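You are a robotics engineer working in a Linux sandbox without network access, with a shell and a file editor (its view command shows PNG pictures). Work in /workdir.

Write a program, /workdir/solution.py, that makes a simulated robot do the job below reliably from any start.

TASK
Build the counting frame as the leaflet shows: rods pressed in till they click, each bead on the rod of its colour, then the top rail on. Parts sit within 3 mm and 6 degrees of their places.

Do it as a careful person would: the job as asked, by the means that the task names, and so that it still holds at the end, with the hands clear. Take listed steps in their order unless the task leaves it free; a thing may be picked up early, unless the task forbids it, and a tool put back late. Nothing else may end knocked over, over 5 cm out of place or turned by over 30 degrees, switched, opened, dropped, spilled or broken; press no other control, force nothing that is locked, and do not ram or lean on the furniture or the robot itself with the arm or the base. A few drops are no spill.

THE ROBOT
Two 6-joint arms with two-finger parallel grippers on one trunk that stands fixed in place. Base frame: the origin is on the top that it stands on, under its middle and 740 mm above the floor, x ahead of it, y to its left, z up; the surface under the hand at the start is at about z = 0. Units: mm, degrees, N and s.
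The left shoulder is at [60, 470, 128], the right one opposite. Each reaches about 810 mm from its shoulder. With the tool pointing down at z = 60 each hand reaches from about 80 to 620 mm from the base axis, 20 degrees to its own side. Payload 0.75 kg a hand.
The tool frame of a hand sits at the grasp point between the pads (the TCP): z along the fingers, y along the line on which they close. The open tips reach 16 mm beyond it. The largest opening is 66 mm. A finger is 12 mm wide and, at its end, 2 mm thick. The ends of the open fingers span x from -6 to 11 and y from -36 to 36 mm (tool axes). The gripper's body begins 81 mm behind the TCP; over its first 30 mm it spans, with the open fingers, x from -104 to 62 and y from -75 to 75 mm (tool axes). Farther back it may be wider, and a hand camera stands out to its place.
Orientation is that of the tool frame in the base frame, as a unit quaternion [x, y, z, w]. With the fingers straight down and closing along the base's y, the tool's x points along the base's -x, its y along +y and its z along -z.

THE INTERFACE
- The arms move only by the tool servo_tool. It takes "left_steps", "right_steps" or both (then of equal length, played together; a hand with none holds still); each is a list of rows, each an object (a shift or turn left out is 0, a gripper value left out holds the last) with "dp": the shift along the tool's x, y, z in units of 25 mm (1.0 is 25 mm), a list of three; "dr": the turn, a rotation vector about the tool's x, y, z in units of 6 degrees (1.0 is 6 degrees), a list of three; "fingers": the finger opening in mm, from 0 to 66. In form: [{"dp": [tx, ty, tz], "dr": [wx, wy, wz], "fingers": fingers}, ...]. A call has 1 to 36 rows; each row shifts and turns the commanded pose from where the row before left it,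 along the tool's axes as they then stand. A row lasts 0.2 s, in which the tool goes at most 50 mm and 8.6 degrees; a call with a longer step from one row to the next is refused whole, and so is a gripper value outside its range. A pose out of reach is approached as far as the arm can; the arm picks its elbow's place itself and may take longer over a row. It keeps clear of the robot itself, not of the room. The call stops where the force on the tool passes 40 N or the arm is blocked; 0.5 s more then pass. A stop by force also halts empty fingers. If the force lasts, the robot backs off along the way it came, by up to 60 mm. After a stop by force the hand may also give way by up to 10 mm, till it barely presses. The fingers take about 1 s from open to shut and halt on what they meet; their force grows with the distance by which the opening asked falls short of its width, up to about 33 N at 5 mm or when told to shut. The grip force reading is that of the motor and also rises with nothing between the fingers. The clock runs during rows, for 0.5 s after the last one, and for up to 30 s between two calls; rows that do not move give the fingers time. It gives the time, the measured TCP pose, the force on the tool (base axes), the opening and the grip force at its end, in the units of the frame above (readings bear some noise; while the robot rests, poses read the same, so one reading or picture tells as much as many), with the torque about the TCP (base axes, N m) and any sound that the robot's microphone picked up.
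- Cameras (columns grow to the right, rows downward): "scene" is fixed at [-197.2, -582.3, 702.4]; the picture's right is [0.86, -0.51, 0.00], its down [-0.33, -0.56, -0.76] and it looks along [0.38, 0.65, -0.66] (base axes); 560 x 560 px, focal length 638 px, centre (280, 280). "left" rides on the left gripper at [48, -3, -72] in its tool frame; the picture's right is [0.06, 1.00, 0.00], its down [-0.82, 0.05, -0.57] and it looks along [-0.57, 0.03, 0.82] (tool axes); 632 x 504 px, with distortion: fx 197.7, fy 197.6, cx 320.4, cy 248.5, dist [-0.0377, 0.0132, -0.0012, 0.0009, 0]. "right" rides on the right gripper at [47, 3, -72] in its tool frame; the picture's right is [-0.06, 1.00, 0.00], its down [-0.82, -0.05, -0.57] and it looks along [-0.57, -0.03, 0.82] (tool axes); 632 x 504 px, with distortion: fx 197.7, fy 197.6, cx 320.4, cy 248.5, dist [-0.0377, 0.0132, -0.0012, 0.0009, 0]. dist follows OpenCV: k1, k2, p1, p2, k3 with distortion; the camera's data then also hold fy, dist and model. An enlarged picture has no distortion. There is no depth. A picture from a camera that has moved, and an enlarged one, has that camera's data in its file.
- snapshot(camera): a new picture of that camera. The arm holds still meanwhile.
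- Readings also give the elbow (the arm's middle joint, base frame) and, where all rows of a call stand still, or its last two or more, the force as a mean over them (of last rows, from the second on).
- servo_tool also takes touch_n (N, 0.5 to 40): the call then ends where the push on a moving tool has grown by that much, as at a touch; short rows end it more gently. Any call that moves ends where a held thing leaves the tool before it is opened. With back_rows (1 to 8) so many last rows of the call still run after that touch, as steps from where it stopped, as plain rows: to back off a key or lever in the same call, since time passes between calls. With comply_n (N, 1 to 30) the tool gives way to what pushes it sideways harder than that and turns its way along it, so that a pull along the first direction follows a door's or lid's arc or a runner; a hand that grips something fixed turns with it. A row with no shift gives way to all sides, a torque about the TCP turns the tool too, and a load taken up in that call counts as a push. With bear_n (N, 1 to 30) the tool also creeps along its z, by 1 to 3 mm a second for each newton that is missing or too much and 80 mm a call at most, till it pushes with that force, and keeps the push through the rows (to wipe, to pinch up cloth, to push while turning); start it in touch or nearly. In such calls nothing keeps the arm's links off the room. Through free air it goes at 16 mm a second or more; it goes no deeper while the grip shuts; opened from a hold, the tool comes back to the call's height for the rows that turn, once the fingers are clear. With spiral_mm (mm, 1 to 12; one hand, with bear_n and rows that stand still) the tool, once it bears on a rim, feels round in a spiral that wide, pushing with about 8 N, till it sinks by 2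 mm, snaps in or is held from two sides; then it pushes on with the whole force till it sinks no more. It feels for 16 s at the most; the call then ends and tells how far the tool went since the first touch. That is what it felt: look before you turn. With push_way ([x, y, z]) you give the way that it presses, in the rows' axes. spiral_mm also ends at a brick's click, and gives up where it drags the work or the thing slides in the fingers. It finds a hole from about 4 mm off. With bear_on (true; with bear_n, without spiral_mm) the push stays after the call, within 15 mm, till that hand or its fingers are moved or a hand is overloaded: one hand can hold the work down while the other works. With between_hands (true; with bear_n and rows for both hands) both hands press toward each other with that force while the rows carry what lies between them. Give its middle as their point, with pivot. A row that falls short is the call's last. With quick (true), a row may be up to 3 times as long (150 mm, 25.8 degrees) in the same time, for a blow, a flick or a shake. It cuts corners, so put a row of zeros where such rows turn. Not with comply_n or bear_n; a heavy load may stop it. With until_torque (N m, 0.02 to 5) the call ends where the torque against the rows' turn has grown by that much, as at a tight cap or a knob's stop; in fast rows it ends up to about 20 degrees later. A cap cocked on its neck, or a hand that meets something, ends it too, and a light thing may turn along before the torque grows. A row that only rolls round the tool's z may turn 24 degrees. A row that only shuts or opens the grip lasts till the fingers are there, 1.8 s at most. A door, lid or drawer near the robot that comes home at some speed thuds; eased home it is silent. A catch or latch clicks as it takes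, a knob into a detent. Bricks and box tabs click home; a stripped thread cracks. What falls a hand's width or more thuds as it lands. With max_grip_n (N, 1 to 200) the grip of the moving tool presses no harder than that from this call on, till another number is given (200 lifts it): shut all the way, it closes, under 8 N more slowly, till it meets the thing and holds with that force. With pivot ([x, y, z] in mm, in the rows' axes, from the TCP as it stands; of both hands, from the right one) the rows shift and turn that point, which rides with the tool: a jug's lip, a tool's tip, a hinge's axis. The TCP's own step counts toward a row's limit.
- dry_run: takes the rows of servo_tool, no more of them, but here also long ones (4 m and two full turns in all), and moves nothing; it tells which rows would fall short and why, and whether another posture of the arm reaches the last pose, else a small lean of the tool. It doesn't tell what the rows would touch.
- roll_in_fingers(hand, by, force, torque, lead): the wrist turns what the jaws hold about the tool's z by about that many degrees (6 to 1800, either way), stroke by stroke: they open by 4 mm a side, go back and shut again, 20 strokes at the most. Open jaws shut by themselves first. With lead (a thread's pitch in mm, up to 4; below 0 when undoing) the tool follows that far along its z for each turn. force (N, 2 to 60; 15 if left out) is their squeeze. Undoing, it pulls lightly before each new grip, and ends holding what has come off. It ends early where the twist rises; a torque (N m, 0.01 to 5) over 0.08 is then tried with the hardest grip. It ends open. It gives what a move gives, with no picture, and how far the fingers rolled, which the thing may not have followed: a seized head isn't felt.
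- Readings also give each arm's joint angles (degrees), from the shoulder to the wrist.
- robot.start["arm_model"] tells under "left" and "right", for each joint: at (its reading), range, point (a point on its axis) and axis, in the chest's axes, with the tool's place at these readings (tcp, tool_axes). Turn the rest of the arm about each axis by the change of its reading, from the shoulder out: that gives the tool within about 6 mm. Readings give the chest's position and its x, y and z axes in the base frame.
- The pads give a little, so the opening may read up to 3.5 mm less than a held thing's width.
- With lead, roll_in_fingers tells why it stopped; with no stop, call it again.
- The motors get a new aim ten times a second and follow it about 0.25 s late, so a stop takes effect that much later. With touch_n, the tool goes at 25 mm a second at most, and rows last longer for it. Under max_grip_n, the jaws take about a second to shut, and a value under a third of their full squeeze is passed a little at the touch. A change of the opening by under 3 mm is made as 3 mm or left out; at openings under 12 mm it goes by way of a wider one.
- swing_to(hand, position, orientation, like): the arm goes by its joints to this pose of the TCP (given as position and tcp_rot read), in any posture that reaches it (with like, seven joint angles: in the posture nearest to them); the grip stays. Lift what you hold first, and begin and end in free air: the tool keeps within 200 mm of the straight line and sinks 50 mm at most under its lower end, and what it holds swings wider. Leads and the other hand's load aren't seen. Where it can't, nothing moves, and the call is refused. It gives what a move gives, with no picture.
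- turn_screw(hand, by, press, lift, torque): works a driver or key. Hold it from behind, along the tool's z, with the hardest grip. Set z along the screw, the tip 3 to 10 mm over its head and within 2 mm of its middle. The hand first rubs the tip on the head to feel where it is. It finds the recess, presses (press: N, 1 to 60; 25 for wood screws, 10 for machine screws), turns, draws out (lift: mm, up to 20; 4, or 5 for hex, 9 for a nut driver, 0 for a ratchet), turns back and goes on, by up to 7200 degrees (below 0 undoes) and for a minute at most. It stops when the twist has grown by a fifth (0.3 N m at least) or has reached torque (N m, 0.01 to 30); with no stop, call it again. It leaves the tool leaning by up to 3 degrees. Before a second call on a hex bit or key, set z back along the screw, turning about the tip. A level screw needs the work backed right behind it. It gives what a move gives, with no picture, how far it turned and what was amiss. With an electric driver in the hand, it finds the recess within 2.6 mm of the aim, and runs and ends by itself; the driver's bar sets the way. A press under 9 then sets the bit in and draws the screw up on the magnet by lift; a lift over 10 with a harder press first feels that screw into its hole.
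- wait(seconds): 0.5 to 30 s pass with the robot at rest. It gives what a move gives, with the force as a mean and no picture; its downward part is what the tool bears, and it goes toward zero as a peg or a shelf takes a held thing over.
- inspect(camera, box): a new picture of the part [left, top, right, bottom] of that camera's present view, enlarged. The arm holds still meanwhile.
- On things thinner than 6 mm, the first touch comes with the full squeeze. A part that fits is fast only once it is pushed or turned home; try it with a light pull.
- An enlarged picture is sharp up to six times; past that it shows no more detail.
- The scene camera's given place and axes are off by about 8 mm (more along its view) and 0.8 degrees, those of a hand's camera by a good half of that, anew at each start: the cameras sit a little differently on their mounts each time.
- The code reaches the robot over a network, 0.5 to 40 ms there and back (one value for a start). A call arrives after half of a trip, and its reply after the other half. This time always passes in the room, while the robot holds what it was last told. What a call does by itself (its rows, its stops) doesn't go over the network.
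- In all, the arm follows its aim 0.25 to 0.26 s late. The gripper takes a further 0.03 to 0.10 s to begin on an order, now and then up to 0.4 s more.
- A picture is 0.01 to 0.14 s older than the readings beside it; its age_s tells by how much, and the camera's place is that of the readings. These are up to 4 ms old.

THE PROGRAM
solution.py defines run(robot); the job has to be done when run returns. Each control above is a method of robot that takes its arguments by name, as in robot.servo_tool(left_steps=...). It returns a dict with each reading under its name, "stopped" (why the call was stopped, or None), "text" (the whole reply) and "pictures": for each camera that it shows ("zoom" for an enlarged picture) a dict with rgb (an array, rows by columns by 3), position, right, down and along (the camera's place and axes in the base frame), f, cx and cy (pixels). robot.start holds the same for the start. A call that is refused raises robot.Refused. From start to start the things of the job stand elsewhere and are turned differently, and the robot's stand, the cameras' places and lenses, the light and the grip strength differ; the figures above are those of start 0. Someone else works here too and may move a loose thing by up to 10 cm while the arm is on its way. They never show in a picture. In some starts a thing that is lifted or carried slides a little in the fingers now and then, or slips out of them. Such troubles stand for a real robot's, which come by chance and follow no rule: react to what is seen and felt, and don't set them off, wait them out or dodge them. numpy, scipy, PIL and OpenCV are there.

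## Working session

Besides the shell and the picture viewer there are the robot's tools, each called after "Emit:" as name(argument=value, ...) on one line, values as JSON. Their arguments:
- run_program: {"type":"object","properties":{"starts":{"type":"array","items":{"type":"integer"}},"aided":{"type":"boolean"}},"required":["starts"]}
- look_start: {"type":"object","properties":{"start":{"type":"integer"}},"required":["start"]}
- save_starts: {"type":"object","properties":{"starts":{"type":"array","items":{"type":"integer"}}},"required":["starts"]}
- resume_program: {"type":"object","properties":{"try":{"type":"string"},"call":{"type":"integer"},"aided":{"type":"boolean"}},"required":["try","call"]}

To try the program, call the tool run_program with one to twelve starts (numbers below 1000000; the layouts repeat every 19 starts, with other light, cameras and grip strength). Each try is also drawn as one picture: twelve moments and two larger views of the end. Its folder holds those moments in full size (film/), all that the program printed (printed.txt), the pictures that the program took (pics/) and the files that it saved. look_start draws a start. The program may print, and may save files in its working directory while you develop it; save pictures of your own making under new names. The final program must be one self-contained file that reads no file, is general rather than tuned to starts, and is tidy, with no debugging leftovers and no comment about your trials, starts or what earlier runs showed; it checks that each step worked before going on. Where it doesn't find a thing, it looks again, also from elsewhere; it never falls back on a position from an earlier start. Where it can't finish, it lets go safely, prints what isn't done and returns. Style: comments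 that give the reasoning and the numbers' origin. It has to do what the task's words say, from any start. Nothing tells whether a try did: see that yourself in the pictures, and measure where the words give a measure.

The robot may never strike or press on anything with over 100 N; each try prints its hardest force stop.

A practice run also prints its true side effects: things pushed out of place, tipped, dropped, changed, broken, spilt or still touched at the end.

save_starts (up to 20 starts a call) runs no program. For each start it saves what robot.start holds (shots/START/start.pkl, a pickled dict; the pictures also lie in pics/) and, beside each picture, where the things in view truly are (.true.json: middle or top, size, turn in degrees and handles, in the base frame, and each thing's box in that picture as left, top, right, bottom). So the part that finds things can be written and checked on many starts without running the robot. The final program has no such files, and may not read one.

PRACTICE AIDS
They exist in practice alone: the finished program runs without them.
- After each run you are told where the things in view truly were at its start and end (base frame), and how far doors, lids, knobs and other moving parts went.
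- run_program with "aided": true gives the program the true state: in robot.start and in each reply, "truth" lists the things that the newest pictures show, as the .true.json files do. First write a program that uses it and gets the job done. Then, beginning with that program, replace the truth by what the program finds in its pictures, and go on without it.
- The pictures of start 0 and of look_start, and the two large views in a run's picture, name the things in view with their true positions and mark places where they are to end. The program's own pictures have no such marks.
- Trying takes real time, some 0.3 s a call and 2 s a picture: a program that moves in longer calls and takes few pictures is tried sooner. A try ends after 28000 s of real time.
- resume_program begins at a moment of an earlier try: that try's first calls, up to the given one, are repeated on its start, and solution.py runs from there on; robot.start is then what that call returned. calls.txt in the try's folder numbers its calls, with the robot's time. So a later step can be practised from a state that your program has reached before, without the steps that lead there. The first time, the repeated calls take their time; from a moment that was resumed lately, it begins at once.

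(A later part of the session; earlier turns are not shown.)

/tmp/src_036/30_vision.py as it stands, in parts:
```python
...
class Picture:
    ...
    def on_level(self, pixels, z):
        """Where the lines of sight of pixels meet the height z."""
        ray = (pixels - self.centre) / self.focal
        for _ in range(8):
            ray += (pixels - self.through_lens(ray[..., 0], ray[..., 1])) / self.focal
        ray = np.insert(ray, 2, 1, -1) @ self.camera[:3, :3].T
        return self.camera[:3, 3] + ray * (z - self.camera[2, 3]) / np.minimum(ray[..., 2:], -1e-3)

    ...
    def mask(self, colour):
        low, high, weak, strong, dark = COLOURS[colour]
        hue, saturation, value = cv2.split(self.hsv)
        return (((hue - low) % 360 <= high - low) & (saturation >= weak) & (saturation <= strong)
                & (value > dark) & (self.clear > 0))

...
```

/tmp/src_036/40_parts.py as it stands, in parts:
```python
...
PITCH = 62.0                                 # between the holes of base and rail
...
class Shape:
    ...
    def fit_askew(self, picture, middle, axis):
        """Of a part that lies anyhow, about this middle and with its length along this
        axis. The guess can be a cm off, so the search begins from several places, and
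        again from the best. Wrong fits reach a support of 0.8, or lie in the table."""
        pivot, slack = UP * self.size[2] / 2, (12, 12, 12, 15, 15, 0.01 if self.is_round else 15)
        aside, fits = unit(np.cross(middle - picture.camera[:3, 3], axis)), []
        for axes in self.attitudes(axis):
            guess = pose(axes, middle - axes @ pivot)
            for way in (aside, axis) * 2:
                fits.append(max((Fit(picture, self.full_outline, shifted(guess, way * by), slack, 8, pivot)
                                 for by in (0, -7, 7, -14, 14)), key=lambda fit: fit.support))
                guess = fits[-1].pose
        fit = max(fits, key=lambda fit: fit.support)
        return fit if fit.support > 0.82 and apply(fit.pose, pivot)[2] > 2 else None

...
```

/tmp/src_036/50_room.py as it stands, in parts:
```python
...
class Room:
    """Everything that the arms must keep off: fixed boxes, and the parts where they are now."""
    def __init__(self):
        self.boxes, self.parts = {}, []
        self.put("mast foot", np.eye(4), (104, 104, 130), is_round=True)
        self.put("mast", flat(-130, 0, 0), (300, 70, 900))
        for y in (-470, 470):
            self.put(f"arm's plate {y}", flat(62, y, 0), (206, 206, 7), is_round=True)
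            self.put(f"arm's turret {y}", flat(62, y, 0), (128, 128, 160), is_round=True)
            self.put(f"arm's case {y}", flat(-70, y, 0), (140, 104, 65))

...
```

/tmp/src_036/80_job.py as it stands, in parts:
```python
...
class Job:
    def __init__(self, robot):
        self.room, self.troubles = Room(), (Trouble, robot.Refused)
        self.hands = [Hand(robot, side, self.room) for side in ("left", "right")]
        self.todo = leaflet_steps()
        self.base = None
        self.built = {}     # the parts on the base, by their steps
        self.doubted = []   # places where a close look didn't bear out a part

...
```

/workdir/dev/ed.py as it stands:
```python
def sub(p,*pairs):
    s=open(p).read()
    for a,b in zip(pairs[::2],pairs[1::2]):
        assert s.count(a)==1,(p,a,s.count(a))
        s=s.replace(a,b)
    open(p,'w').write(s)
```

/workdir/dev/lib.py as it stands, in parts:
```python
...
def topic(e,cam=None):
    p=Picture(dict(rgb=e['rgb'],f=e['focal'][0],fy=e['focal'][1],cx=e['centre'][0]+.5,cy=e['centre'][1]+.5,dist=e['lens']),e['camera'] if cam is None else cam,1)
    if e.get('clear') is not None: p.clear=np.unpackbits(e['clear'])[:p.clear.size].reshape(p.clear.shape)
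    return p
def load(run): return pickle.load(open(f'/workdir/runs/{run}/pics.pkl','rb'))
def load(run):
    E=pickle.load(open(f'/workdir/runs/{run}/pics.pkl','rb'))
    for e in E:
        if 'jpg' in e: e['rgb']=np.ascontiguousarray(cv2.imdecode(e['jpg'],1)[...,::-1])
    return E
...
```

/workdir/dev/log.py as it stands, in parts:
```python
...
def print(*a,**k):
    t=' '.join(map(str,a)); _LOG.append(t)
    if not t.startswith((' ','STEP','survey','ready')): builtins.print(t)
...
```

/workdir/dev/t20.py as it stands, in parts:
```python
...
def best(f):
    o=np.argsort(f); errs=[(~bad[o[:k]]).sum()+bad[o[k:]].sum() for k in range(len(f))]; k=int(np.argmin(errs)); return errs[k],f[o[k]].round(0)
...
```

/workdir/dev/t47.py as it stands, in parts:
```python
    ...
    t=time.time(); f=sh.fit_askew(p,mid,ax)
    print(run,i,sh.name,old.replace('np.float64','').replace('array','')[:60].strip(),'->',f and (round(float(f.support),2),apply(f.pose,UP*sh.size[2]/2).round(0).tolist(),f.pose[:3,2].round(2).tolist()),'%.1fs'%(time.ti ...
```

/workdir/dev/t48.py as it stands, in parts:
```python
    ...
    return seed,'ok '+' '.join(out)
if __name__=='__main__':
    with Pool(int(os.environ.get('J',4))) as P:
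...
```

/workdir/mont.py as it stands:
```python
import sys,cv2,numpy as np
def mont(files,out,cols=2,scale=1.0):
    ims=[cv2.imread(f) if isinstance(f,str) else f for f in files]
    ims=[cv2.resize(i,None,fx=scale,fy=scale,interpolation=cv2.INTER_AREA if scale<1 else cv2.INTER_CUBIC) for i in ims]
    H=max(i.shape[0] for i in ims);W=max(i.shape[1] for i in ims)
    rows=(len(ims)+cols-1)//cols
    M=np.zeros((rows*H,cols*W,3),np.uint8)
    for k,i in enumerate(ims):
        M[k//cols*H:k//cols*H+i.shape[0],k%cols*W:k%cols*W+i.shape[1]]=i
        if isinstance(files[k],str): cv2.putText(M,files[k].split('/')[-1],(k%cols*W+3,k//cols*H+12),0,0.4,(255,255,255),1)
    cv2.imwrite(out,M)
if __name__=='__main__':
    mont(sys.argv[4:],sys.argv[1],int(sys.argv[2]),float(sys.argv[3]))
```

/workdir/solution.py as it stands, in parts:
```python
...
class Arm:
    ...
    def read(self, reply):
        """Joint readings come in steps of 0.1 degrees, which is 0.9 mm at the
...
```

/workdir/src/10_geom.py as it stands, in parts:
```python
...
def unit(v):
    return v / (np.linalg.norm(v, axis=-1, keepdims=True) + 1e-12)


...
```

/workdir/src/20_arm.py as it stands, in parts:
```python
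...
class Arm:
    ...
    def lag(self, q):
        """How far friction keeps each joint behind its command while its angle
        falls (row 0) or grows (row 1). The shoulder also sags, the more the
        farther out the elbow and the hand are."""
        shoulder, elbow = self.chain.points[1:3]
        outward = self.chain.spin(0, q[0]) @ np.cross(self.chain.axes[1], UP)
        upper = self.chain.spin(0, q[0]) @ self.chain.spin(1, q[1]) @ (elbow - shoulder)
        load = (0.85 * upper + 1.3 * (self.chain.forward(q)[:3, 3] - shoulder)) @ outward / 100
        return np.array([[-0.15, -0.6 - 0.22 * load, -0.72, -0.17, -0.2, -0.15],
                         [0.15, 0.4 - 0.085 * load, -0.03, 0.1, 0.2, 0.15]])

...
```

View /workdir/v/a.png

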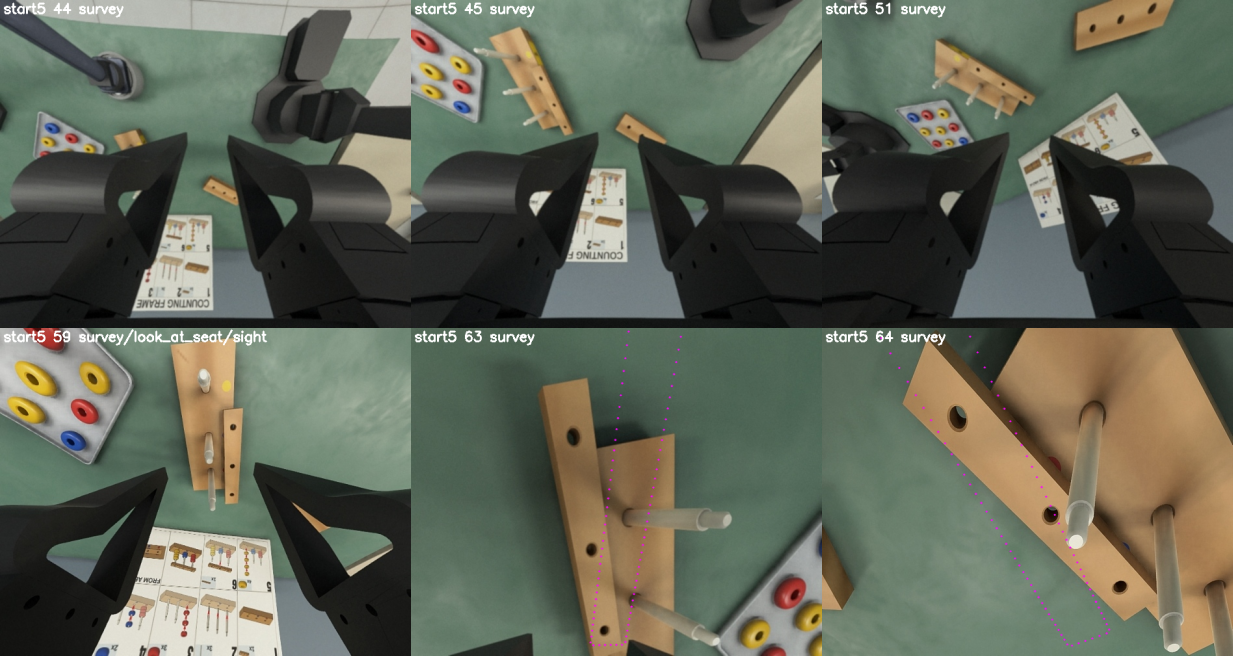

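```bash
cd /workdir && export PYTHONPATH=dev:$PYTHONPATH && grep -H "askew top rail.*float64" runs/*/log.txt | cut -c1-200 | sed 's/np.float64//;s/array//g' | head -20; cat > dev/t49.py <<'E'
from lib import *
def rows_of_holes(pictures):
    rows=[]
    for picture in pictures:
        eye=picture.camera[:3,3]
        outlines,tree=cv2.findContours(picture.mask("wood").astype(np.uint8),cv2.RETR_CCOMP,cv2.CHAIN_APPROX_NONE)
        if tree is None: continue
        rays=[unit(picture.on_level(o[:,0].mean(0),0)-eye) for o,link in zip(outlines,tree[0]) if link[3]>=0 and 3<cv2.contourArea(o)]
        n=len(rays)
        for a,b,c in permutations(range(n),3):
            if a>c: continue
            ends=np.array([rays[a],rays[c]]); d=np.linalg.lstsq(ends.T,2*rays[b],rcond=None)[0]
            way=d[1]*ends[1]-d[0]*ends[0]; sc=2*PITCH/np.linalg.norm(way)
            miss=sc*np.linalg.norm(d@ends/2-rays[b])
            if d.min()>0 and miss<2.5: rows.append((pictures.index(picture),n,miss,eye+sc*rays[b],unit(way)))
    return rows
if __name__=='__main__':
  for a in sys.argv[1:]:
    run,lo,hi=a.split(':'); E=load(run)[int(lo):int(hi)]
    print(run)
    for r in rows_of_holes([topic(e) for e in E]):
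        if -20<r[3][2]<150: print('  ',r[0]+int(lo),r[1],round(r[2],1),r[3].round(),r[4])
E
python dev/t49.py 039_start5:44:66
```

```text
runs/035_start2/log.txt:   [232] askew top rail [526. 303.  47.] [ 0.52  0.74 -0.43] ((0.85), ([541.4, 323.2,  36.2]), ([ 0.75, -0.02,  0.66]))
runs/035_start2/log.txt:   [249] askew top rail [514. 303.  48.] [ 0.57  0.73 -0.37] ((0.82), ([530.8, 306.2,  47.9]), ([ 0.75, -0.02,  0.66]))
runs/035_start2/log.txt:   [277] askew top rail [512. 318.  28.] [-0.11 -0.99  0.  ] ((0.83), ([498.1, 331.7,  12. ]), ([ 0.41, -0.01,  0.91]))
runs/035_start2/log.txt:   [294] askew top rail [524. 314.  41.] [ 0.44  0.85 -0.27] ((0.84), ([536.4, 323.7,  41.9]), ([ 0.75, -0.02,  0.66]))
runs/039_start1/log.txt:   [73] askew top rail [284. 175.  20.] [ 0.82 -0.55  0.15] ((0.99), ([283.8, 173.3,  26.9]), ([0.07, 0.47, 0.88]))
runs/039_start18/log.txt:   [74] askew top rail [194.  63.  16.] [-0.72  0.68 -0.14] ((0.99), ([203.7,  54.4,  22.7]), ([-0.29, -0.14,  0.95]))
039_start5
   48 6 0.3 [294.  65.  39.] [-0.96 -0.29 -0.02]
   58 14 0.6 [299.  44.  81.] [-0.74 -0.52  0.43]
   58 14 1.0 [255.  23. 149.] [-0.76 -0.43  0.5 ]
   58 14 0.3 [299.  66.  27.] [-0.95 -0.28 -0.15]
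   58 14 1.5 [293.  61.  43.] [-0.96 -0.27 -0.03]
   58 14 0.0 [291.  60.  47.] [-0.95 -0.3  -0.01]
   58 14 1.7 [253.  32. 141.] [-0.82 -0.36  0.45]
   58 14 1.7 [244.  21. 137.] [-0.02  0.06 -1.  ]
   58 14 2.0 [251.  26. 111.] [-0.88 -0.48  0.02]
   58 14 0.3 [295.  42.  88.] [-0.72 -0.51  0.47]
   58 14 1.4 [254.  23. 150.] [-0.74 -0.42  0.52]
   58 14 0.1 [299.  65.  28.] [-0.95 -0.3  -0.07]
   58 14 1.8 [292.  60.  45.] [-0.96 -0.29  0.04]
   58 14 0.4 [290.  59.  50.] [-0.95 -0.32  0.07]
   58 14 1.4 [252.  31. 143.] [-0.8  -0.37  0.48]
   58 14 1.9 [244.  21. 135.] [-0.02  0.06 -1.  ]
   58 14 1.6 [251.  26. 111.] [-0.87 -0.49  0.05]
   58 14 0.1 [288.  41.  75.] [-0.63 -0.27  0.73]
   58 14 0.0 [267.  35.  60.] [-0.18  0.03 -0.98]
   58 14 1.5 [251.  25. 113.] [-0.8  -0.28  0.54]
   58 14 0.9 [242.  20. 141.] [-0.6  -0.25  0.76]
   58 14 2.5 [248.  31.  43.] [-0.79 -0.58  0.21]
   58 14 0.8 [243.  27.  68.] [-0.77 -0.54  0.34]
   58 14 1.2 [235.  20. 115.] [-0.51 -0.22  0.83]
   58 14 1.6 [256.  38.  -1.] [-0.22  0.38 -0.9 ]
   58 14 0.8 [226.  24. 132.] [ 0.07  0.24 -0.97]
   58 14 1.6 [222.  22. 139.] [ 0.1   0.22 -0.97]
   59 7 0.2 [291.  61.  45.] [-0.95 -0.31  0.03]
   59 7 1.5 [252.  31. 143.] [-0.8  -0.37  0.48]
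   60 18 0.6 [273. -47.  95.] [0.87 0.11 0.49]
   60 18 0.3 [281. -54. 125.] [0.8  0.07 0.59]
   60 18 0.5 [284. -57. 139.] [0.78 0.04 0.63]
   60 18 0.2 [282. -55. 130.] [0.79 0.06 0.6 ]
   60 18 0.1 [284. -56. 138.] [0.78 0.05 0.63]
   60 18 1.5 [188. -30.   6.] [-0.46  0.36 -0.81]
   60 18 1.2 [232. -44. 100.] [0.4  0.13 0.91]
   60 18 1.1 [306.  -1. 138.] [0.46 0.81 0.36]
   60 18 0.7 [306.  -4. 143.] [0.47 0.76 0.45]
   60 18 2.3 [304.  -5. 143.] [0.47 0.73 0.5 ]
   60 18 0.7 [346.  -4.  25.] [ 0.28  0.37 -0.89]
   60 18 0.9 [335. -40. 134.] [ 0.21  0.33 -0.92]
   60 18 0.4 [337. -35. 120.] [-0.08 -0.31  0.95]
   60 18 0.4 [342. -23.  85.] [-0.07 -0.3   0.95]
   60 18 2.0 [343.  35. 103.] [0.01 0.94 0.34]
   60 18 0.7 [342.  33. 106.] [0.01 0.86 0.5 ]
   60 18 1.5 [337. -42. 145.] [-0.16 -0.32  0.93]
   60 18 0.8 [346.  37. 102.] [-0.05  0.94  0.34]
   60 18 0.6 [345.  34. 105.] [-0.05  0.86  0.5 ]
   60 18 2.0 [343.  37. 101.] [-0.05  0.93  0.35]
   60 18 2.3 [345.  34. 106.] [-0.01  0.87  0.5 ]
   60 18 0.8 [343.  37. 101.] [-0.01  0.93  0.36]
   60 18 0.5 [342.  34. 105.] [-0.01  0.85  0.52]
   60 18 1.6 [347.  41.  96.] [-0.05  0.92  0.4 ]
   60 18 0.2 [346.  37. 101.] [-0.05  0.83  0.56]
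   60 18 1.3 [344.  41.  95.] [-0.05  0.91  0.41]
   60 18 2.1 [307.  -7. 147.] [ 0.59  0.6  -0.54]
   60 18 2.4 [304.  -2. 139.] [ 0.65  0.59 -0.48]
   60 18 2.2 [304.  -4. 142.] [ 0.6   0.6  -0.53]
   61 11 0.5 [295.  64.  32.] [-0.95 -0.3  -0.05]
   61 11 2.3 [259.  39. 138.] [-0.84 -0.38  0.4 ]
   61 11 2.5 [244.  30.  57.] [-0.77 -0.56  0.32]
   61 11 0.0 [236.  26.  96.] [ 0.02 -0.29  0.96]
   61 11 1.3 [210.  15. 147.] [-0.28 -0.33  0.9 ]
   62 18 2.5 [293.  62.  38.] [-0.94 -0.33  0.02]
   62 18 1.0 [210. -18. 112.] [-0.3  -0.69  0.66]
   62 18 0.5 [249.  10.  78.] [-0.51  0.23 -0.83]
   62 18 0.1 [233. -21. 134.] [-0.28  0.33 -0.9 ]
   62 18 2.2 [243.  -0.  97.] [-0.93 -0.33  0.15]
   62 18 0.1 [255.  22.  56.] [-0.3   0.32 -0.9 ]
   62 18 0.1 [240.  -7. 109.] [-0.17  0.37 -0.91]
   62 18 0.3 [221. -30. 146.] [-0.21  0.36 -0.91]
   62 18 2.3 [213. -28. 137.] [-0.43  0.3  -0.85]
   62 18 0.0 [237.   4.  82.] [-0.39 -0.49  0.78]
   62 18 2.0 [225.  10.  62.] [-0.63 -0.45  0.63]
   62 18 0.4 [218. -15. 111.] [-0.09  0.41 -0.91]
   62 18 1.4 [213. -30. 140.] [-0.5  -0.47  0.73]
   62 18 1.8 [203. -28. 130.] [-0.26  0.38 -0.89]
   62 18 0.0 [233.  25.  36.] [-0.03  0.41 -0.91]
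   62 18 0.9 [205. -20. 116.] [-0.36 -0.46  0.81]
   62 18 0.2 [212. -21. 119.] [-0.24 -0.47  0.85]
   62 18 0.0 [215. -13. 105.] [ 0.09  0.44 -0.89]
   62 18 0.4 [210. -20. 116.] [ 0.04  0.44 -0.9 ]
   62 18 0.3 [211. -16. 109.] [ 0.2   0.46 -0.87]
   63 4 0.1 [293.  63.  42.] [0.95 0.32 0.03]
   64 12 0.2 [292.  67.  31.] [ 0.88  0.42 -0.25]
   64 12 1.8 [297.  63.  44.] [ 0.94  0.33 -0.08]
   64 12 1.8 [293.  66.  35.] [ 0.91  0.37 -0.2 ]
   64 12 1.6 [291.  64.  35.] [ 0.94  0.34 -0.03]
   64 12 0.3 [298.  58.  54.] [0.96 0.25 0.1 ]
   64 12 0.3 [293.  62.  41.] [0.96 0.3  0.  ]
   64 12 2.2 [343.  22. 148.] [ 0.01  0.3  -0.95]
   64 12 2.3 [342.  23. 144.] [ 0.03  0.3  -0.95]
   64 12 0.3 [336.  28. 123.] [ 0.05  0.34 -0.94]
   64 12 0.3 [335.  30. 117.] [ 0.07  0.35 -0.93]
   64 12 0.3 [332.  32. 108.] [ 0.12  0.36 -0.93]
   64 12 1.4 [315.  30.  92.] [-0.05  0.31 -0.95]
   64 12 2.4 [340.  25. 137.] [ 0.45 -0.1   0.89]
   64 12 1.5 [342.  23. 143.] [ 0.45 -0.11  0.89]
   64 12 1.8 [340.  25. 137.] [ 0.46 -0.1   0.88]
   65 7 1.0 [257.  74. 128.] [ 0.37 -0.09 -0.92]
   65 7 0.5 [270.  69.  92.] [ 0.36 -0.09 -0.93]
```

```bash
cd /workdir && grep -H -B4 "left the tool" runs/*/log.txt | grep "pick\|left the tool" | sed 's/; the commanded pose is now the measured one//' | cut -c1-230
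```

```text
runs/022_start23/log.txt-  pick top rail left lean 20 at [114.25 320.65   0.  ] [ 65.  -6. 144.   5.  60.   9.]
runs/022_start23/log.txt:   !! send ['do', 'mount', 'thread', 'aim', 'travel', 'follow'] False stopped in row 4 (left hand): the held thing left the tool [] t 565.5 [116.06 315.66 146.7 ]
runs/024_start35/log.txt-  pick top rail left lean 0 at [333.71 -45.42   0.  ] [ 62.  57.  37.   0.  88. -28.]
runs/024_start35/log.txt:   !! send ['do', 'fetch', 'shift', 'follow'] False stopped in row 5 (left hand): the held thing left the tool [] t 859.4 [332.44 -44.84  46.21]
runs/036_start2/log.txt-  pick top rail left lean 10 at [333.69 334.52   0.  ] [ 27.  11. 120.   2.  58. -10.]
runs/036_start2/log.txt:   !! send ['do', 'mount', 'thread', 'aim', 'travel', 'follow'] False stopped in row 8 (left hand): the held thing left the tool ['heard: thud'] t 881.1 [352.16 307.39 174.3 ]
runs/038_start130/log.txt-  pick top rail left lean 0 at [333.63 -44.63   0.  ] [ 62.  57.  37.   1.  88. -28.]
runs/038_start130/log.txt:   !! send ['do', 'mount', 'thread', 'aim', 'travel', 'follow'] False stopped in row 4 (left hand): the held thing left the tool [] t 816.0 [316.53 -12.73 130.13]
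runs/039_start17/log.txt-  pick top rail left lean 0 at [125.25 236.09   0.  ] [ 74.  -5. 140.  -1.  45. -30.]
runs/039_start17/log.txt:   !! send ['do', 'mount', 'thread', 'aim', 'travel', 'follow'] False stopped in row 5 (left hand): the held thing left the tool [] t 314.2 [123.44 236.4  157.26]
```

```bash
cd /workdir && export PYTHONPATH=dev:$PYTHONPATH && python - <<'E'
from ed import sub
sub('src/80_job.py','''        self.room, self.troubles = Room(), (Trouble, robot.Refused)
''','''        self.troubles = (Trouble, robot.Refused, ValueError)   # the last is from a fit with nothing to go by
        self.room = Room()
''')
sub('src/40_parts.py','''        again from the best. Wrong fits reach a support of 0.8, or lie in the table."""''','''        again from the best. So free a fit also finds edges on other things, hence the
        high support that is asked of it."""''')
sub('src/20_arm.py','''        """How far friction keeps each joint behind its command while its angle
        falls (row 0) or grows (row 1). The shoulder also sags, the more the
        farther out the elbow and the hand are."""''','''        """How far friction keeps each joint behind its command while its angle
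        falls (row 0) or grows (row 1), as measured on the arms in free air. The
        shoulder also sags, the more the farther out the elbow and the hand are."""''')
sub('src/50_room.py','''        self.boxes, self.parts = {}, []
''','''        """It begins with the robot's own mast and the arms' feet."""
        self.boxes, self.parts = {}, []
''')
E
cat src/*.py > solution.py && python -m py_compile solution.py && wc -l solution.py && awk 'length>120' solution.py | wc -l; grep -n -i "open(\|pickle\|truth\|debug\|\btry [0-9]\|start [0-9]\|trial\|earlier\|print(" solution.py; grep -n -B3 "^# ----" solution.py | grep -v "^--" | awk -F'[-:]' '{printf "%s ", (length($0)<6?"_":"x")} /# ----/{print $0}' | cut -c1-100; cp solution.py /tmp/final_candidate.py
```

```text
1836 solution.py
0
1818:                print(f"Looking again: {trouble}.")
1829:                print(f"Not cleared away: {trouble}.")
1836:    print("Not done: " + ", ".join(map(str, job.todo)) + "." if job.todo else "The counting frame is built.")
x x _ x 21:# ------------------------------------------------------------------ geometry
x _ _ x 113:# ------------------------------------------------------------------ the arms
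x _ _ x 377:# -------------------------------------------------------------------- vision
x x _ x 607:# ----------------------------------------------------------------- the parts
x x _ x 822:# -------------------------------------------------------------- finding things
x x _ x 928:# ------------------------------------------------------------ what is in the way
x x _ x 993:# ------------------------------------------------------------------ the hands
x x _ x 1225:# ---------------------------------------------------------------- calibration
x x _ x 1299:# ------------------------------------------------------------------- planning
_ x _ x 1418:# -------------------------------------------------------------------- the job
```

```bash
cd /workdir && for f in src/[3-8]*.py; do sed -i '1s/^$/\n/' $f; done; cat src/*.py > solution.py && python -m py_compile solution.py && python - <<'E'
import re
s=open('/workdir/solution.py').read()
print([len(m.group(1))-1 for m in re.finditer(r'(\n+)# -----',s)], s.count('\n\n\n\n'), len(re.findall(r' +\n',s)))
E
cp solution.py /tmp/final_candidate.py; md5sum solution.py; tail -12 solution.py
```

```text
[1, 2, 3, 2, 2, 2, 2, 2, 2, 2] 1 0
f74173c4dcfbc9c9f360e94460a6326e  solution.py
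                if hand.part:
                    self.set_down(hand)
                hand.park()
            except self.troubles as trouble:
                print(f"Not cleared away: {trouble}.")


def run(robot):
    job = Job(robot)
    job.work()
    job.leave()
    print("Not done: " + ", ".join(map(str, job.todo)) + "." if job.todo else "The counting frame is built.")
```

Emit:
run_program(starts=[1900,1901,1903,1905,1907,1909,1913,1915,1918])

```text
start 1900: the program ran to its end; ended at 995 s after 1036 calls; force stops 0; side effects: none; picture: runs/040_start1900/film.png
truly, at the start (base frame, mm): counting frame base middle [137.0, 50.0, 14.0], turned 110.0 degrees; top rail middle [-34.0, 193.0, 7.0], turned 153.0 degrees; bead middle [190.0, -144.0, 12.0], turned -104.0 degrees; bead middle [173.0, -197.0, 12.0], turned -104.0 degrees; bead middle [161.0, -251.0, 12.0], turned -104.0 degrees; bead middle [242.0, -154.0, 12.0], turned -104.0 degrees; bead middle [235.0, -210.0, 12.0], turned -104.0 degrees; bead middle [215.0, -268.0, 12.0], turned -104.0 degrees; bead middle [304.0, -170.0, 12.0], turned -104.0 degrees; bead middle [289.0, -228.0, 12.0], turned -104.0 degrees; bead middle [273.0, -281.0, 12.0], turned -104.0 degrees; rod middle [286.0, 268.0, 69.0], turned -90.0 degrees; rod middle [286.0, 218.0, 69.0], turned -90.0 degrees; rod middle [287.0, 168.0, 69.0], turned -90.0 degrees; leaflet middle [470.0, 106.0, 133.0], turned -91.0 degrees; rod block middle [286.0, 218.0, 14.0], turned -90.0 degrees
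truly, at the end (base frame, mm): counting frame base middle [135.0, 54.0, 14.0], turned 110.0 degrees; top rail middle [135.0, 54.0, 123.0], turned -71.0 degrees; bead middle [114.0, 113.0, 81.0], turned -100.0 degrees; bead middle [155.0, -4.0, 51.0], turned -39.0 degrees; bead middle [135.0, 54.0, 36.0], turned -39.0 degrees; bead middle [155.0, -5.0, 36.0], turned -98.0 degrees; bead middle [114.0, 112.0, 51.0], turned -85.0 degrees; bead middle [114.0, 112.0, 66.0], turned -115.0 degrees; bead middle [135.0, 54.0, 51.0], turned -55.0 degrees; bead middle [114.0, 112.0, 36.0], turned -25.0 degrees; bead middle [156.0, -4.0, 66.0], turned -69.0 degrees; rod middle [114.0, 112.0, 70.0], turned -131.0 degrees; rod middle [135.0, 54.0, 70.0], turned -100.0 degrees; rod middle [155.0, -5.0, 70.0], turned -99.0 degrees; rod block middle [284.0, 221.0, 14.0], turned -90.0 degrees; bead tray middle [231.0, -212.0, 6.0], turned -104.0 degrees
Looking again: the yellow bead isn't where it was.
Looking again: the top rail isn't where it was.
Looking again: the top rail catches each time.
Looking again: the top rail catches each time.
The counting frame is built.

start 1901: the program ran to its end; ended at 706 s after 758 calls; force stops 0; side effects: none; picture: runs/040_start1901/film.png
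truly, at the start (base frame, mm): counting frame base middle [257.0, 55.0, 14.0], turned 99.0 degrees; top rail middle [238.0, 320.0, 7.0], turned 40.0 degrees; bead middle [250.0, -138.0, 12.0], turned -94.0 degrees; bead middle [243.0, -193.0, 12.0], turned -94.0 degrees; bead middle [240.0, -249.0, 12.0], turned -94.0 degrees; bead middle [304.0, -139.0, 12.0], turned -94.0 degrees; bead middle [305.0, -195.0, 12.0], turned -94.0 degrees; bead middle [297.0, -256.0, 12.0], turned -94.0 degrees; bead middle [367.0, -143.0, 12.0], turned -94.0 degrees; bead middle [362.0, -204.0, 12.0], turned -94.0 degrees; bead middle [356.0, -259.0, 12.0], turned -94.0 degrees; rod middle [386.0, 223.0, 69.0], turned -103.0 degrees; rod middle [375.0, 175.0, 69.0], turned -103.0 degrees; rod middle [363.0, 126.0, 69.0], turned -103.0 degrees; rod block middle [375.0, 175.0, 14.0], turned -103.0 degrees; bead tray middle [302.0, -197.0, 6.0], turned -94.0 degrees
truly, at the end (base frame, mm): counting frame base middle [258.0, 55.0, 14.0], turned 100.0 degrees; top rail middle [258.0, 55.0, 123.0], turned -80.0 degrees; bead middle [248.0, 115.0, 36.0], turned -112.0 degrees; bead middle [269.0, -6.0, 51.0], turned -55.0 degrees; bead middle [258.0, 54.0, 51.0], turned -66.0 degrees; bead middle [268.0, -7.0, 36.0], turned -95.0 degrees; bead middle [248.0, 115.0, 66.0], turned -15.0 degrees; bead middle [247.0, 116.0, 51.0], turned 114.0 degrees; bead middle [258.0, 54.0, 36.0], turned -73.0 degrees; bead middle [248.0, 116.0, 81.0], turned -10.0 degrees; bead middle [268.0, -7.0, 66.0], turned -70.0 degrees; rod middle [247.0, 116.0, 70.0], turned -126.0 degrees; rod middle [258.0, 55.0, 70.0], turned -80.0 degrees; rod middle [268.0, -7.0, 70.0], turned -80.0 degrees; bead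 tray middle [302.0, -197.0, 6.0], turned -94.0 degrees; rod block middle [373.0, 177.0, 14.0], turned -104.0 degrees
Looking again: the blue bead isn't where it was.
The counting frame is built.

start 1903: the program ran to its end; ended at 585 s after 645 calls; force stops 0; side effects: none; picture: runs/040_start1903/film.png
truly, at the start (base frame, mm): counting frame base middle [227.0, 34.0, 14.0], turned -3.0 degrees; top rail middle [115.0, 267.0, 7.0], turned 68.0 degrees; bead middle [205.0, -182.0, 12.0], turned -129.0 degrees; bead middle [167.0, -224.0, 12.0], turned -129.0 degrees; bead middle [133.0, -268.0, 12.0], turned -129.0 degrees; bead middle [248.0, -214.0, 12.0], turned -129.0 degrees; bead middle [218.0, -261.0, 12.0], turned -129.0 degrees; bead middle [176.0, -306.0, 12.0], turned -129.0 degrees; bead middle [298.0, -254.0, 12.0], turned -129.0 degrees; bead middle [259.0, -301.0, 12.0], turned -129.0 degrees; bead middle [223.0, -342.0, 12.0], turned -129.0 degrees; rod middle [246.0, 288.0, 69.0], turned -81.0 degrees; rod middle [254.0, 238.0, 69.0], turned -81.0 degrees; rod middle [261.0, 189.0, 69.0], turned -81.0 degrees; leaflet middle [495.0, -69.0, 133.0], turned -95.0 degrees; rod block middle [254.0, 238.0, 14.0], turned -81.0 degrees
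truly, at the end (base frame, mm): counting frame base middle [228.0, 35.0, 14.0], turned -4.0 degrees; top rail middle [229.0, 35.0, 123.0], turned 176.0 degrees; bead middle [290.0, 31.0, 81.0], turned -130.0 degrees; bead middle [166.0, 39.0, 51.0], turned 133.0 degrees; bead middle [229.0, 35.0, 36.0], turned -170.0 degrees; bead middle [166.0, 38.0, 36.0], turned -167.0 degrees; bead middle [289.0, 31.0, 51.0], turned 155.0 degrees; bead middle [290.0, 31.0, 36.0], turned -145.0 degrees; bead middle [229.0, 35.0, 51.0], turned -116.0 degrees; bead middle [290.0, 31.0, 66.0], turned -14.0 degrees; bead middle [167.0, 39.0, 66.0], turned -57.0 degrees; rod middle [290.0, 31.0, 70.0], turned -130.0 degrees; rod middle [228.0, 35.0, 70.0], turned -114.0 degrees; rod middle [166.0, 39.0, 70.0], turned -100.0 degrees; rod block middle [253.0, 239.0, 14.0], turned -81.0 degrees; bead tray middle [214.0, -261.0, 6.0], turned -129.0 degrees
The counting frame is built.

start 1905: the program ran to its end; ended at 574 s after 643 calls; force stops 0; side effects: none; picture: runs/040_start1905/film.png
truly, at the start (base frame, mm): counting frame base middle [244.0, 7.0, 14.0], turned -163.0 degrees; top rail middle [316.0, 139.0, 7.0], turned -162.0 degrees; bead middle [206.0, -164.0, 12.0], turned -124.0 degrees; bead middle [172.0, -209.0, 12.0], turned -124.0 degrees; bead middle [142.0, -255.0, 12.0], turned -124.0 degrees; bead middle [252.0, -192.0, 12.0], turned -124.0 degrees; bead middle [225.0, -241.0, 12.0], turned -124.0 degrees; bead middle [187.0, -290.0, 12.0], turned -124.0 degrees; bead middle [304.0, -227.0, 12.0], turned -124.0 degrees; bead middle [270.0, -277.0, 12.0], turned -124.0 degrees; bead middle [238.0, -322.0, 12.0], turned -124.0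 degrees; rod middle [391.0, 347.0, 69.0], turned -120.0 degrees; rod middle [366.0, 304.0, 69.0], turned -120.0 degrees; rod middle [341.0, 261.0, 69.0], turned -120.0 degrees; bead tray middle [221.0, -242.0, 6.0], turned -124.0 degrees; leaflet middle [617.0, 59.0, 133.0], turned -88.0 degrees
truly, at the end (base frame, mm): counting frame base middle [246.0, 9.0, 14.0], turned -163.0 degrees; top rail middle [246.0, 9.0, 123.0], turned -163.0 degrees; bead middle [186.0, -9.0, 81.0], turned -121.0 degrees; bead middle [305.0, 28.0, 51.0], turned -167.0 degrees; bead middle [246.0, 10.0, 36.0], turned -179.0 degrees; bead middle [304.0, 27.0, 36.0], turned -156.0 degrees; bead middle [186.0, -8.0, 51.0], turned -75.0 degrees; bead middle [187.0, -9.0, 36.0], turned -137.0 degrees; bead middle [246.0, 10.0, 51.0], turned -77.0 degrees; bead middle [186.0, -8.0, 66.0], turned -15.0 degrees; bead middle [305.0, 27.0, 66.0], turned -89.0 degrees; rod middle [246.0, 9.0, 70.0], turned 121.0 degrees; rod middle [186.0, -8.0, 70.0], turned -162.0 degrees; rod middle [305.0, 27.0, 70.0], turned -72.0 degrees; rod block middle [363.0, 306.0, 14.0], turned -120.0 degrees; bead tray middle [221.0, -242.0, 6.0], turned -124.0 degrees
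The counting frame is built.

start 1907: the program ran to its end; ended at 684 s after 734 calls; force stops 0; side effects: none; picture: runs/040_start1907/film.png
truly, at the start (base frame, mm): counting frame base middle [161.0, 103.0, 14.0], turned 64.0 degrees; top rail middle [181.0, 345.0, 7.0], turned 51.0 degrees; bead middle [136.0, -168.0, 12.0], turned -56.0 degrees; bead middle [164.0, -216.0, 12.0], turned -56.0 degrees; bead middle [196.0, -262.0, 12.0], turned -56.0 degrees; bead middle [179.0, -136.0, 12.0], turned -56.0 degrees; bead middle [214.0, -179.0, 12.0], turned -56.0 degrees; bead middle [245.0, -233.0, 12.0], turned -56.0 degrees; bead middle [231.0, -101.0, 12.0], turned -56.0 degrees; bead middle [265.0, -151.0, 12.0], turned -56.0 degrees; bead middle [294.0, -198.0, 12.0], turned -56.0 degrees; rod middle [332.0, 268.0, 69.0], turned -97.0 degrees; rod middle [325.0, 218.0, 69.0], turned -97.0 degrees; rod middle [319.0, 168.0, 69.0], turned -97.0 degrees; bead tray middle [214.0, -183.0, 6.0], turned -56.0 degrees; rod block middle [325.0, 218.0, 14.0], turned -97.0 degrees
truly, at the end (base frame, mm): counting frame base middle [164.0, 106.0, 14.0], turned 63.0 degrees; top rail middle [164.0, 106.0, 123.0], turned 63.0 degrees; bead middle [193.0, 161.0, 81.0], turned -55.0 degrees; bead middle [136.0, 52.0, 51.0], turned -37.0 degrees; bead middle [165.0, 107.0, 51.0], turned 37.0 degrees; bead middle [136.0, 51.0, 36.0], turned -61.0 degrees; bead middle [193.0, 161.0, 66.0], turned 158.0 degrees; bead middle [192.0, 161.0, 51.0], turned 68.0 degrees; bead middle [164.0, 106.0, 36.0], turned -41.0 degrees; bead middle [192.0, 161.0, 36.0], turned -22.0 degrees; bead middle [136.0, 52.0, 66.0], turned -67.0 degrees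; rod middle [193.0, 161.0, 70.0], turned -155.0 degrees; rod middle [164.0, 106.0, 70.0], turned -109.0 degrees; rod middle [136.0, 51.0, 70.0], turned -109.0 degrees; rod block middle [324.0, 220.0, 14.0], turned -97.0 degrees; bead tray middle [214.0, -183.0, 6.0], turned -56.0 degrees
Looking again: the yellow bead isn't where it was.
The counting frame is built.

start 1909: the program ran to its end; ended at 666 s after 688 calls; force stops 0; side effects: none; picture: runs/040_start1909/film.png
truly, at the start (base frame, mm): counting frame base middle [271.0, 66.0, 14.0], turned 169.0 degrees; top rail middle [170.0, -74.0, 7.0], turned -17.0 degrees; bead middle [190.0, -203.0, 12.0], turned -116.0 degrees; bead middle [162.0, -252.0, 12.0], turned -116.0 degrees; bead middle [138.0, -302.0, 12.0], turned -116.0 degrees; bead middle [239.0, -225.0, 12.0], turned -116.0 degrees; bead middle [219.0, -277.0, 12.0], turned -116.0 degrees; bead middle [188.0, -331.0, 12.0], turned -116.0 degrees; bead middle [296.0, -253.0, 12.0], turned -116.0 degrees; bead middle [268.0, -307.0, 12.0], turned -116.0 degrees; bead middle [242.0, -355.0, 12.0], turned -116.0 degrees; rod middle [211.0, 346.0, 69.0], turned -70.0 degrees; rod middle [229.0, 299.0, 69.0], turned -70.0 degrees; rod middle [246.0, 252.0, 69.0], turned -70.0 degrees; leaflet middle [556.0, 33.0, 133.0], turned -91.0 degrees; bead tray middle [215.0, -278.0, 6.0], turned -116.0 degrees
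truly, at the end (base frame, mm): counting frame base middle [272.0, 69.0, 14.0], turned 170.0 degrees; top rail middle [273.0, 69.0, 123.0], turned -10.0 degrees; bead middle [211.0, 80.0, 81.0], turned -96.0 degrees; bead middle [333.0, 58.0, 66.0], turned 3.0 degrees; bead middle [272.0, 69.0, 36.0], turned 129.0 degrees; bead middle [334.0, 58.0, 36.0], turned -66.0 degrees; bead middle [211.0, 80.0, 51.0], turned -132.0 degrees; bead middle [211.0, 80.0, 66.0], turned 66.0 degrees; bead middle [272.0, 68.0, 51.0], turned -57.0 degrees; bead middle [212.0, 80.0, 36.0], turned -49.0 degrees; bead middle [333.0, 58.0, 51.0], turned -27.0 degrees; rod middle [211.0, 80.0, 70.0], turned -80.0 degrees; rod middle [272.0, 69.0, 70.0], turned -66.0 degrees; rod middle [333.0, 58.0, 70.0], turned -81.0 degrees; rod block middle [228.0, 301.0, 14.0], turned -69.0 degrees; bead tray middle [215.0, -278.0, 6.0], turned -116.0 degrees
Looking again: the yellow bead isn't where it was.
The counting frame is built.

start 1913: the program ran to its end; ended at 632 s after 663 calls; force stops 0; side effects: none; picture: runs/040_start1913/film.png
truly, at the start (base frame, mm): counting frame base middle [335.0, 45.0, 14.0], turned 167.0 degrees; top rail middle [227.0, 288.0, 7.0], turned 132.0 degrees; bead middle [153.0, -239.0, 12.0], turned -63.0 degrees; bead middle [176.0, -290.0, 12.0], turned -63.0 degrees; bead middle [202.0, -339.0, 12.0], turned -63.0 degrees; bead middle [199.0, -212.0, 12.0], turned -63.0 degrees; bead middle [230.0, -259.0, 12.0], turned -63.0 degrees; bead middle [254.0, -316.0, 12.0], turned -63.0 degrees; bead middle [255.0, -183.0, 12.0], turned -63.0 degrees; bead middle [283.0, -237.0, 12.0], turned -63.0 degrees; bead middle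 [306.0, -287.0, 12.0], turned -63.0 degrees; rod middle [412.0, 335.0, 69.0], turned -73.0 degrees; rod middle [426.0, 287.0, 69.0], turned -73.0 degrees; rod middle [441.0, 240.0, 69.0], turned -73.0 degrees; bead tray middle [228.0, -263.0, 6.0], turned -63.0 degrees; leaflet middle [619.0, -70.0, 133.0], turned -87.0 degrees
truly, at the end (base frame, mm): counting frame base middle [338.0, 48.0, 14.0], turned 168.0 degrees; top rail middle [338.0, 47.0, 123.0], turned 168.0 degrees; bead middle [278.0, 61.0, 81.0], turned -59.0 degrees; bead middle [398.0, 35.0, 51.0], turned 179.0 degrees; bead middle [338.0, 48.0, 36.0], turned -145.0 degrees; bead middle [399.0, 35.0, 36.0], turned 124.0 degrees; bead middle [277.0, 60.0, 51.0], turned -103.0 degrees; bead middle [277.0, 60.0, 66.0], turned 79.0 degrees; bead middle [338.0, 47.0, 51.0], turned 45.0 degrees; bead middle [278.0, 60.0, 36.0], turned -61.0 degrees; bead middle [398.0, 35.0, 66.0], turned 5.0 degrees; rod middle [398.0, 35.0, 70.0], turned -98.0 degrees; rod middle [277.0, 60.0, 70.0], turned -84.0 degrees; rod middle [338.0, 48.0, 70.0], turned -54.0 degrees; rod block middle [425.0, 288.0, 14.0], turned -73.0 degrees; bead tray middle [228.0, -263.0, 6.0], turned -63.0 degrees
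The counting frame is built.

start 1915: the program ran to its end; ended at 681 s after 717 calls; force stops 0; side effects: none; picture: runs/040_start1915/film.png
truly, at the start (base frame, mm): counting frame base middle [288.0, 64.0, 14.0], turned -60.0 degrees; top rail middle [146.0, 291.0, 7.0], turned -77.0 degrees; bead middle [312.0, -187.0, 12.0], turned -69.0 degrees; bead middle [329.0, -241.0, 12.0], turned -69.0 degrees; bead middle [350.0, -292.0, 12.0], turned -69.0 degrees; bead middle [361.0, -166.0, 12.0], turned -69.0 degrees; bead middle [386.0, -216.0, 12.0], turned -69.0 degrees; bead middle [404.0, -275.0, 12.0], turned -69.0 degrees; bead middle [420.0, -143.0, 12.0], turned -69.0 degrees; bead middle [441.0, -200.0, 12.0], turned -69.0 degrees; bead middle [459.0, -252.0, 12.0], turned -69.0 degrees; rod middle [391.0, 353.0, 69.0], turned -80.0 degrees; rod middle [399.0, 304.0, 69.0], turned -80.0 degrees; rod middle [407.0, 255.0, 69.0], turned -80.0 degrees; bead tray middle [384.0, -219.0, 6.0], turned -69.0 degrees; leaflet middle [584.0, 168.0, 133.0], turned -88.0 degrees
truly, at the end (base frame, mm): counting frame base middle [294.0, 75.0, 14.0], turned -60.0 degrees; top rail middle [294.0, 75.0, 123.0], turned -60.0 degrees; bead middle [324.0, 21.0, 81.0], turned -72.0 degrees; bead middle [263.0, 128.0, 51.0], turned -35.0 degrees; bead middle [294.0, 75.0, 51.0], turned 74.0 degrees; bead middle [263.0, 128.0, 36.0], turned -164.0 degrees; bead middle [324.0, 21.0, 51.0], turned -69.0 degrees; bead middle [324.0, 21.0, 66.0], turned 48.0 degrees; bead middle [294.0, 75.0, 36.0], turned 10.0 degrees; bead middle [325.0, 20.0, 36.0], turned -27.0 degrees; bead middle [263.0, 128.0, 66.0], turned -11.0 degrees;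 rod middle [324.0, 21.0, 70.0], turned -127.0 degrees; rod middle [294.0, 75.0, 70.0], turned -82.0 degrees; rod middle [263.0, 129.0, 70.0], turned -81.0 degrees; rod block middle [398.0, 305.0, 14.0], turned -81.0 degrees; bead tray middle [382.0, -218.0, 6.0], turned -69.0 degrees
The counting frame is built.

start 1918: the program ran to its end; ended at 659 s after 707 calls; force stops 0; side effects: none; picture: runs/040_start1918/film.png
truly, at the start (base frame, mm): counting frame base middle [269.0, 71.0, 14.0], turned -63.0 degrees; top rail middle [106.0, 89.0, 7.0], turned -115.0 degrees; bead middle [152.0, -134.0, 12.0], turned -84.0 degrees; bead middle [154.0, -190.0, 12.0], turned -84.0 degrees; bead middle [160.0, -245.0, 12.0], turned -84.0 degrees; bead middle [205.0, -126.0, 12.0], turned -84.0 degrees; bead middle [216.0, -181.0, 12.0], turned -84.0 degrees; bead middle [217.0, -243.0, 12.0], turned -84.0 degrees; bead middle [268.0, -120.0, 12.0], turned -84.0 degrees; bead middle [273.0, -181.0, 12.0], turned -84.0 degrees; bead middle [277.0, -235.0, 12.0], turned -84.0 degrees; rod middle [334.0, 353.0, 69.0], turned -58.0 degrees; rod middle [361.0, 311.0, 69.0], turned -58.0 degrees; rod middle [388.0, 269.0, 69.0], turned -58.0 degrees; bead tray middle [213.0, -184.0, 6.0], turned -84.0 degrees; rod block middle [361.0, 311.0, 14.0], turned -58.0 degrees
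truly, at the end (base frame, mm): counting frame base middle [272.0, 68.0, 14.0], turned -63.0 degrees; top rail middle [273.0, 68.0, 123.0], turned 117.0 degrees; bead middle [301.0, 14.0, 81.0], turned -80.0 degrees; bead middle [272.0, 68.0, 51.0], turned -56.0 degrees; bead middle [300.0, 13.0, 51.0], turned -19.0 degrees; bead middle [300.0, 13.0, 36.0], turned -79.0 degrees; bead middle [272.0, 68.0, 36.0], turned -44.0 degrees; bead middle [301.0, 13.0, 66.0], turned -27.0 degrees; bead middle [243.0, 124.0, 66.0], turned 75.0 degrees; rod middle [300.0, 13.0, 70.0], turned -93.0 degrees; rod middle [272.0, 68.0, 70.0], turned -75.0 degrees; rod middle [244.0, 123.0, 70.0], turned -75.0 degrees; rod block middle [359.0, 313.0, 14.0], turned -57.0 degrees; bead tray middle [213.0, -184.0, 6.0], turned -84.0 degrees
Looking again: the yellow bead isn't where it was.
The counting frame is built.
```

```bash
cd /workdir && ls runs/040_start1900; ls runs/040_start1900/pics | grep png | tail -62 | tr '\n' ' '; tail -5 runs/040_start1900/calls.txt | cut -c1-300; grep -n "inspect\|snapshot" runs/040_start1900/calls.txt | tail -62 | cut -c1-130
```

```text
calls.txt
film
film.png
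pics
printed.txt
solution.py
588_right.png 590_zoom.png 601_right.png 602_zoom.png 620_right.png 621_zoom.png 630_right.png 632_zoom.png 637_zoom.png 642_zoom.png 647_zoom.png 655_left.png 661_left.png 666_left.png 674_right.png 679_right.png 684_right.png 694_right.png 696_zoom.png 704_right.png 705_zoom.png 729_right.png 730_zoom.png 741_left.png 743_zoom.png 748_zoom.png 753_zoom.png 758_zoom.png 764_left.png 769_left.png 774_left.png 782_right.png 787_right.png 792_right.png 805_left.png 807_zoom.png 815_zoom.png 816_left.png 828_zoom.png 829_left.png 844_zoom.png 845_left.png 858_zoom.png 859_left.png 875_left.png 877_left.png 891_left.png 896_left.png 901_left.png 909_right.png 914_right.png 919_right.png 932_left.png 934_zoom.png 943_zoom.png 944_left.png 957_zoom.png 958_left.png 972_zoom.png 973_left.png 985_zoom.png 986_left.png 1032 991.0 s servo_tool
1033 991.0 s inspect
1034 991.1 s snapshot
1035 991.3 s dry_run
1036 995.4 s servo_tool
630:630 579.9 s snapshot
635:635 582.9 s snapshot
640:640 585.5 s snapshot
649:649 604.5 s snapshot
651:651 606.3 s inspect
659:659 616.3 s snapshot
660:660 616.4 s inspect
683:683 637.1 s snapshot
684:684 637.2 s inspect
695:695 649.4 s snapshot
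697:697 651.2 s inspect
702:702 655.3 s inspect
707:707 661.1 s inspect
712:712 664.6 s inspect
717:717 669.1 s snapshot
722:722 672.1 s snapshot
727:727 674.7 s snapshot
735:735 682.1 s snapshot
740:740 685.1 s snapshot
745:745 687.8 s snapshot
757:757 709.1 s snapshot
759:759 710.9 s inspect
767:767 720.9 s inspect
768:768 721.0 s snapshot
780:780 732.6 s inspect
781:781 732.7 s snapshot
795:795 745.9 s inspect
796:796 746.0 s snapshot
809:809 758.4 s inspect
810:810 758.5 s snapshot
826:826 772.6 s snapshot
828:828 774.4 s snapshot
841:841 788.7 s snapshot
846:846 791.8 s snapshot
851:851 794.4 s snapshot
859:859 801.8 s snapshot
864:864 804.9 s snapshot
869:869 807.5 s snapshot
881:881 834.7 s snapshot
883:883 836.5 s inspect
892:892 846.6 s inspect
893:893 846.7 s snapshot
906:906 859.5 s inspect
907:907 859.6 s snapshot
920:920 872.2 s inspect
921:921 872.4 s snapshot
933:933 884.3 s inspect
934:934 884.4 s snapshot
949:949 901.5 s snapshot
951:951 903.2 s snapshot
964:964 917.6 s snapshot
969:969 920.6 s snapshot
974:974 923.3 s snapshot
982:982 930.7 s snapshot
987:987 933.7 s snapshot
992:992 936.4 s snapshot
1004:1004 962.3 s snapshot
1006:1006 964.1 s snapshot
1014:1014 973.6 s snapshot
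1015:1015 973.7 s snapshot
1033:1033 991.0 s inspect
1034:1034 991.1 s snapshot
```

```bash
cd /workdir && P=runs/040_start1900/pics; ls $P | grep png | tail -62 | wc -l; ls $P | grep png | sort -n | tail -6; python3 mont.py v/a.png 3 0.66 $P/805_left.png $P/807_zoom.png $P/815_zoom.png $P/816_left.png $P/858_zoom.png $P/859_left.png $P/943_zoom.png $P/944_left.png $P/$(ls $P | grep png | sort -n | tail -3 | head -1); cat $P/815_zoom.json | tr -d ' \n' | cut -c1-500
```

```text
62
1057_left.png
1059_left.png
1068_left.png
1069_left.png
1087_zoom.png
1088_left.png
{"position":[189.8,158.7,248.5],"right":[0.9061,0.421,-0.042],"down":[0.3789,-0.7631,0.5236],"along":[0.1884,-0.4904,-0.8509],"f":447.9,"cx":526.6,"cy":447.7,"age_s":0.042}
```

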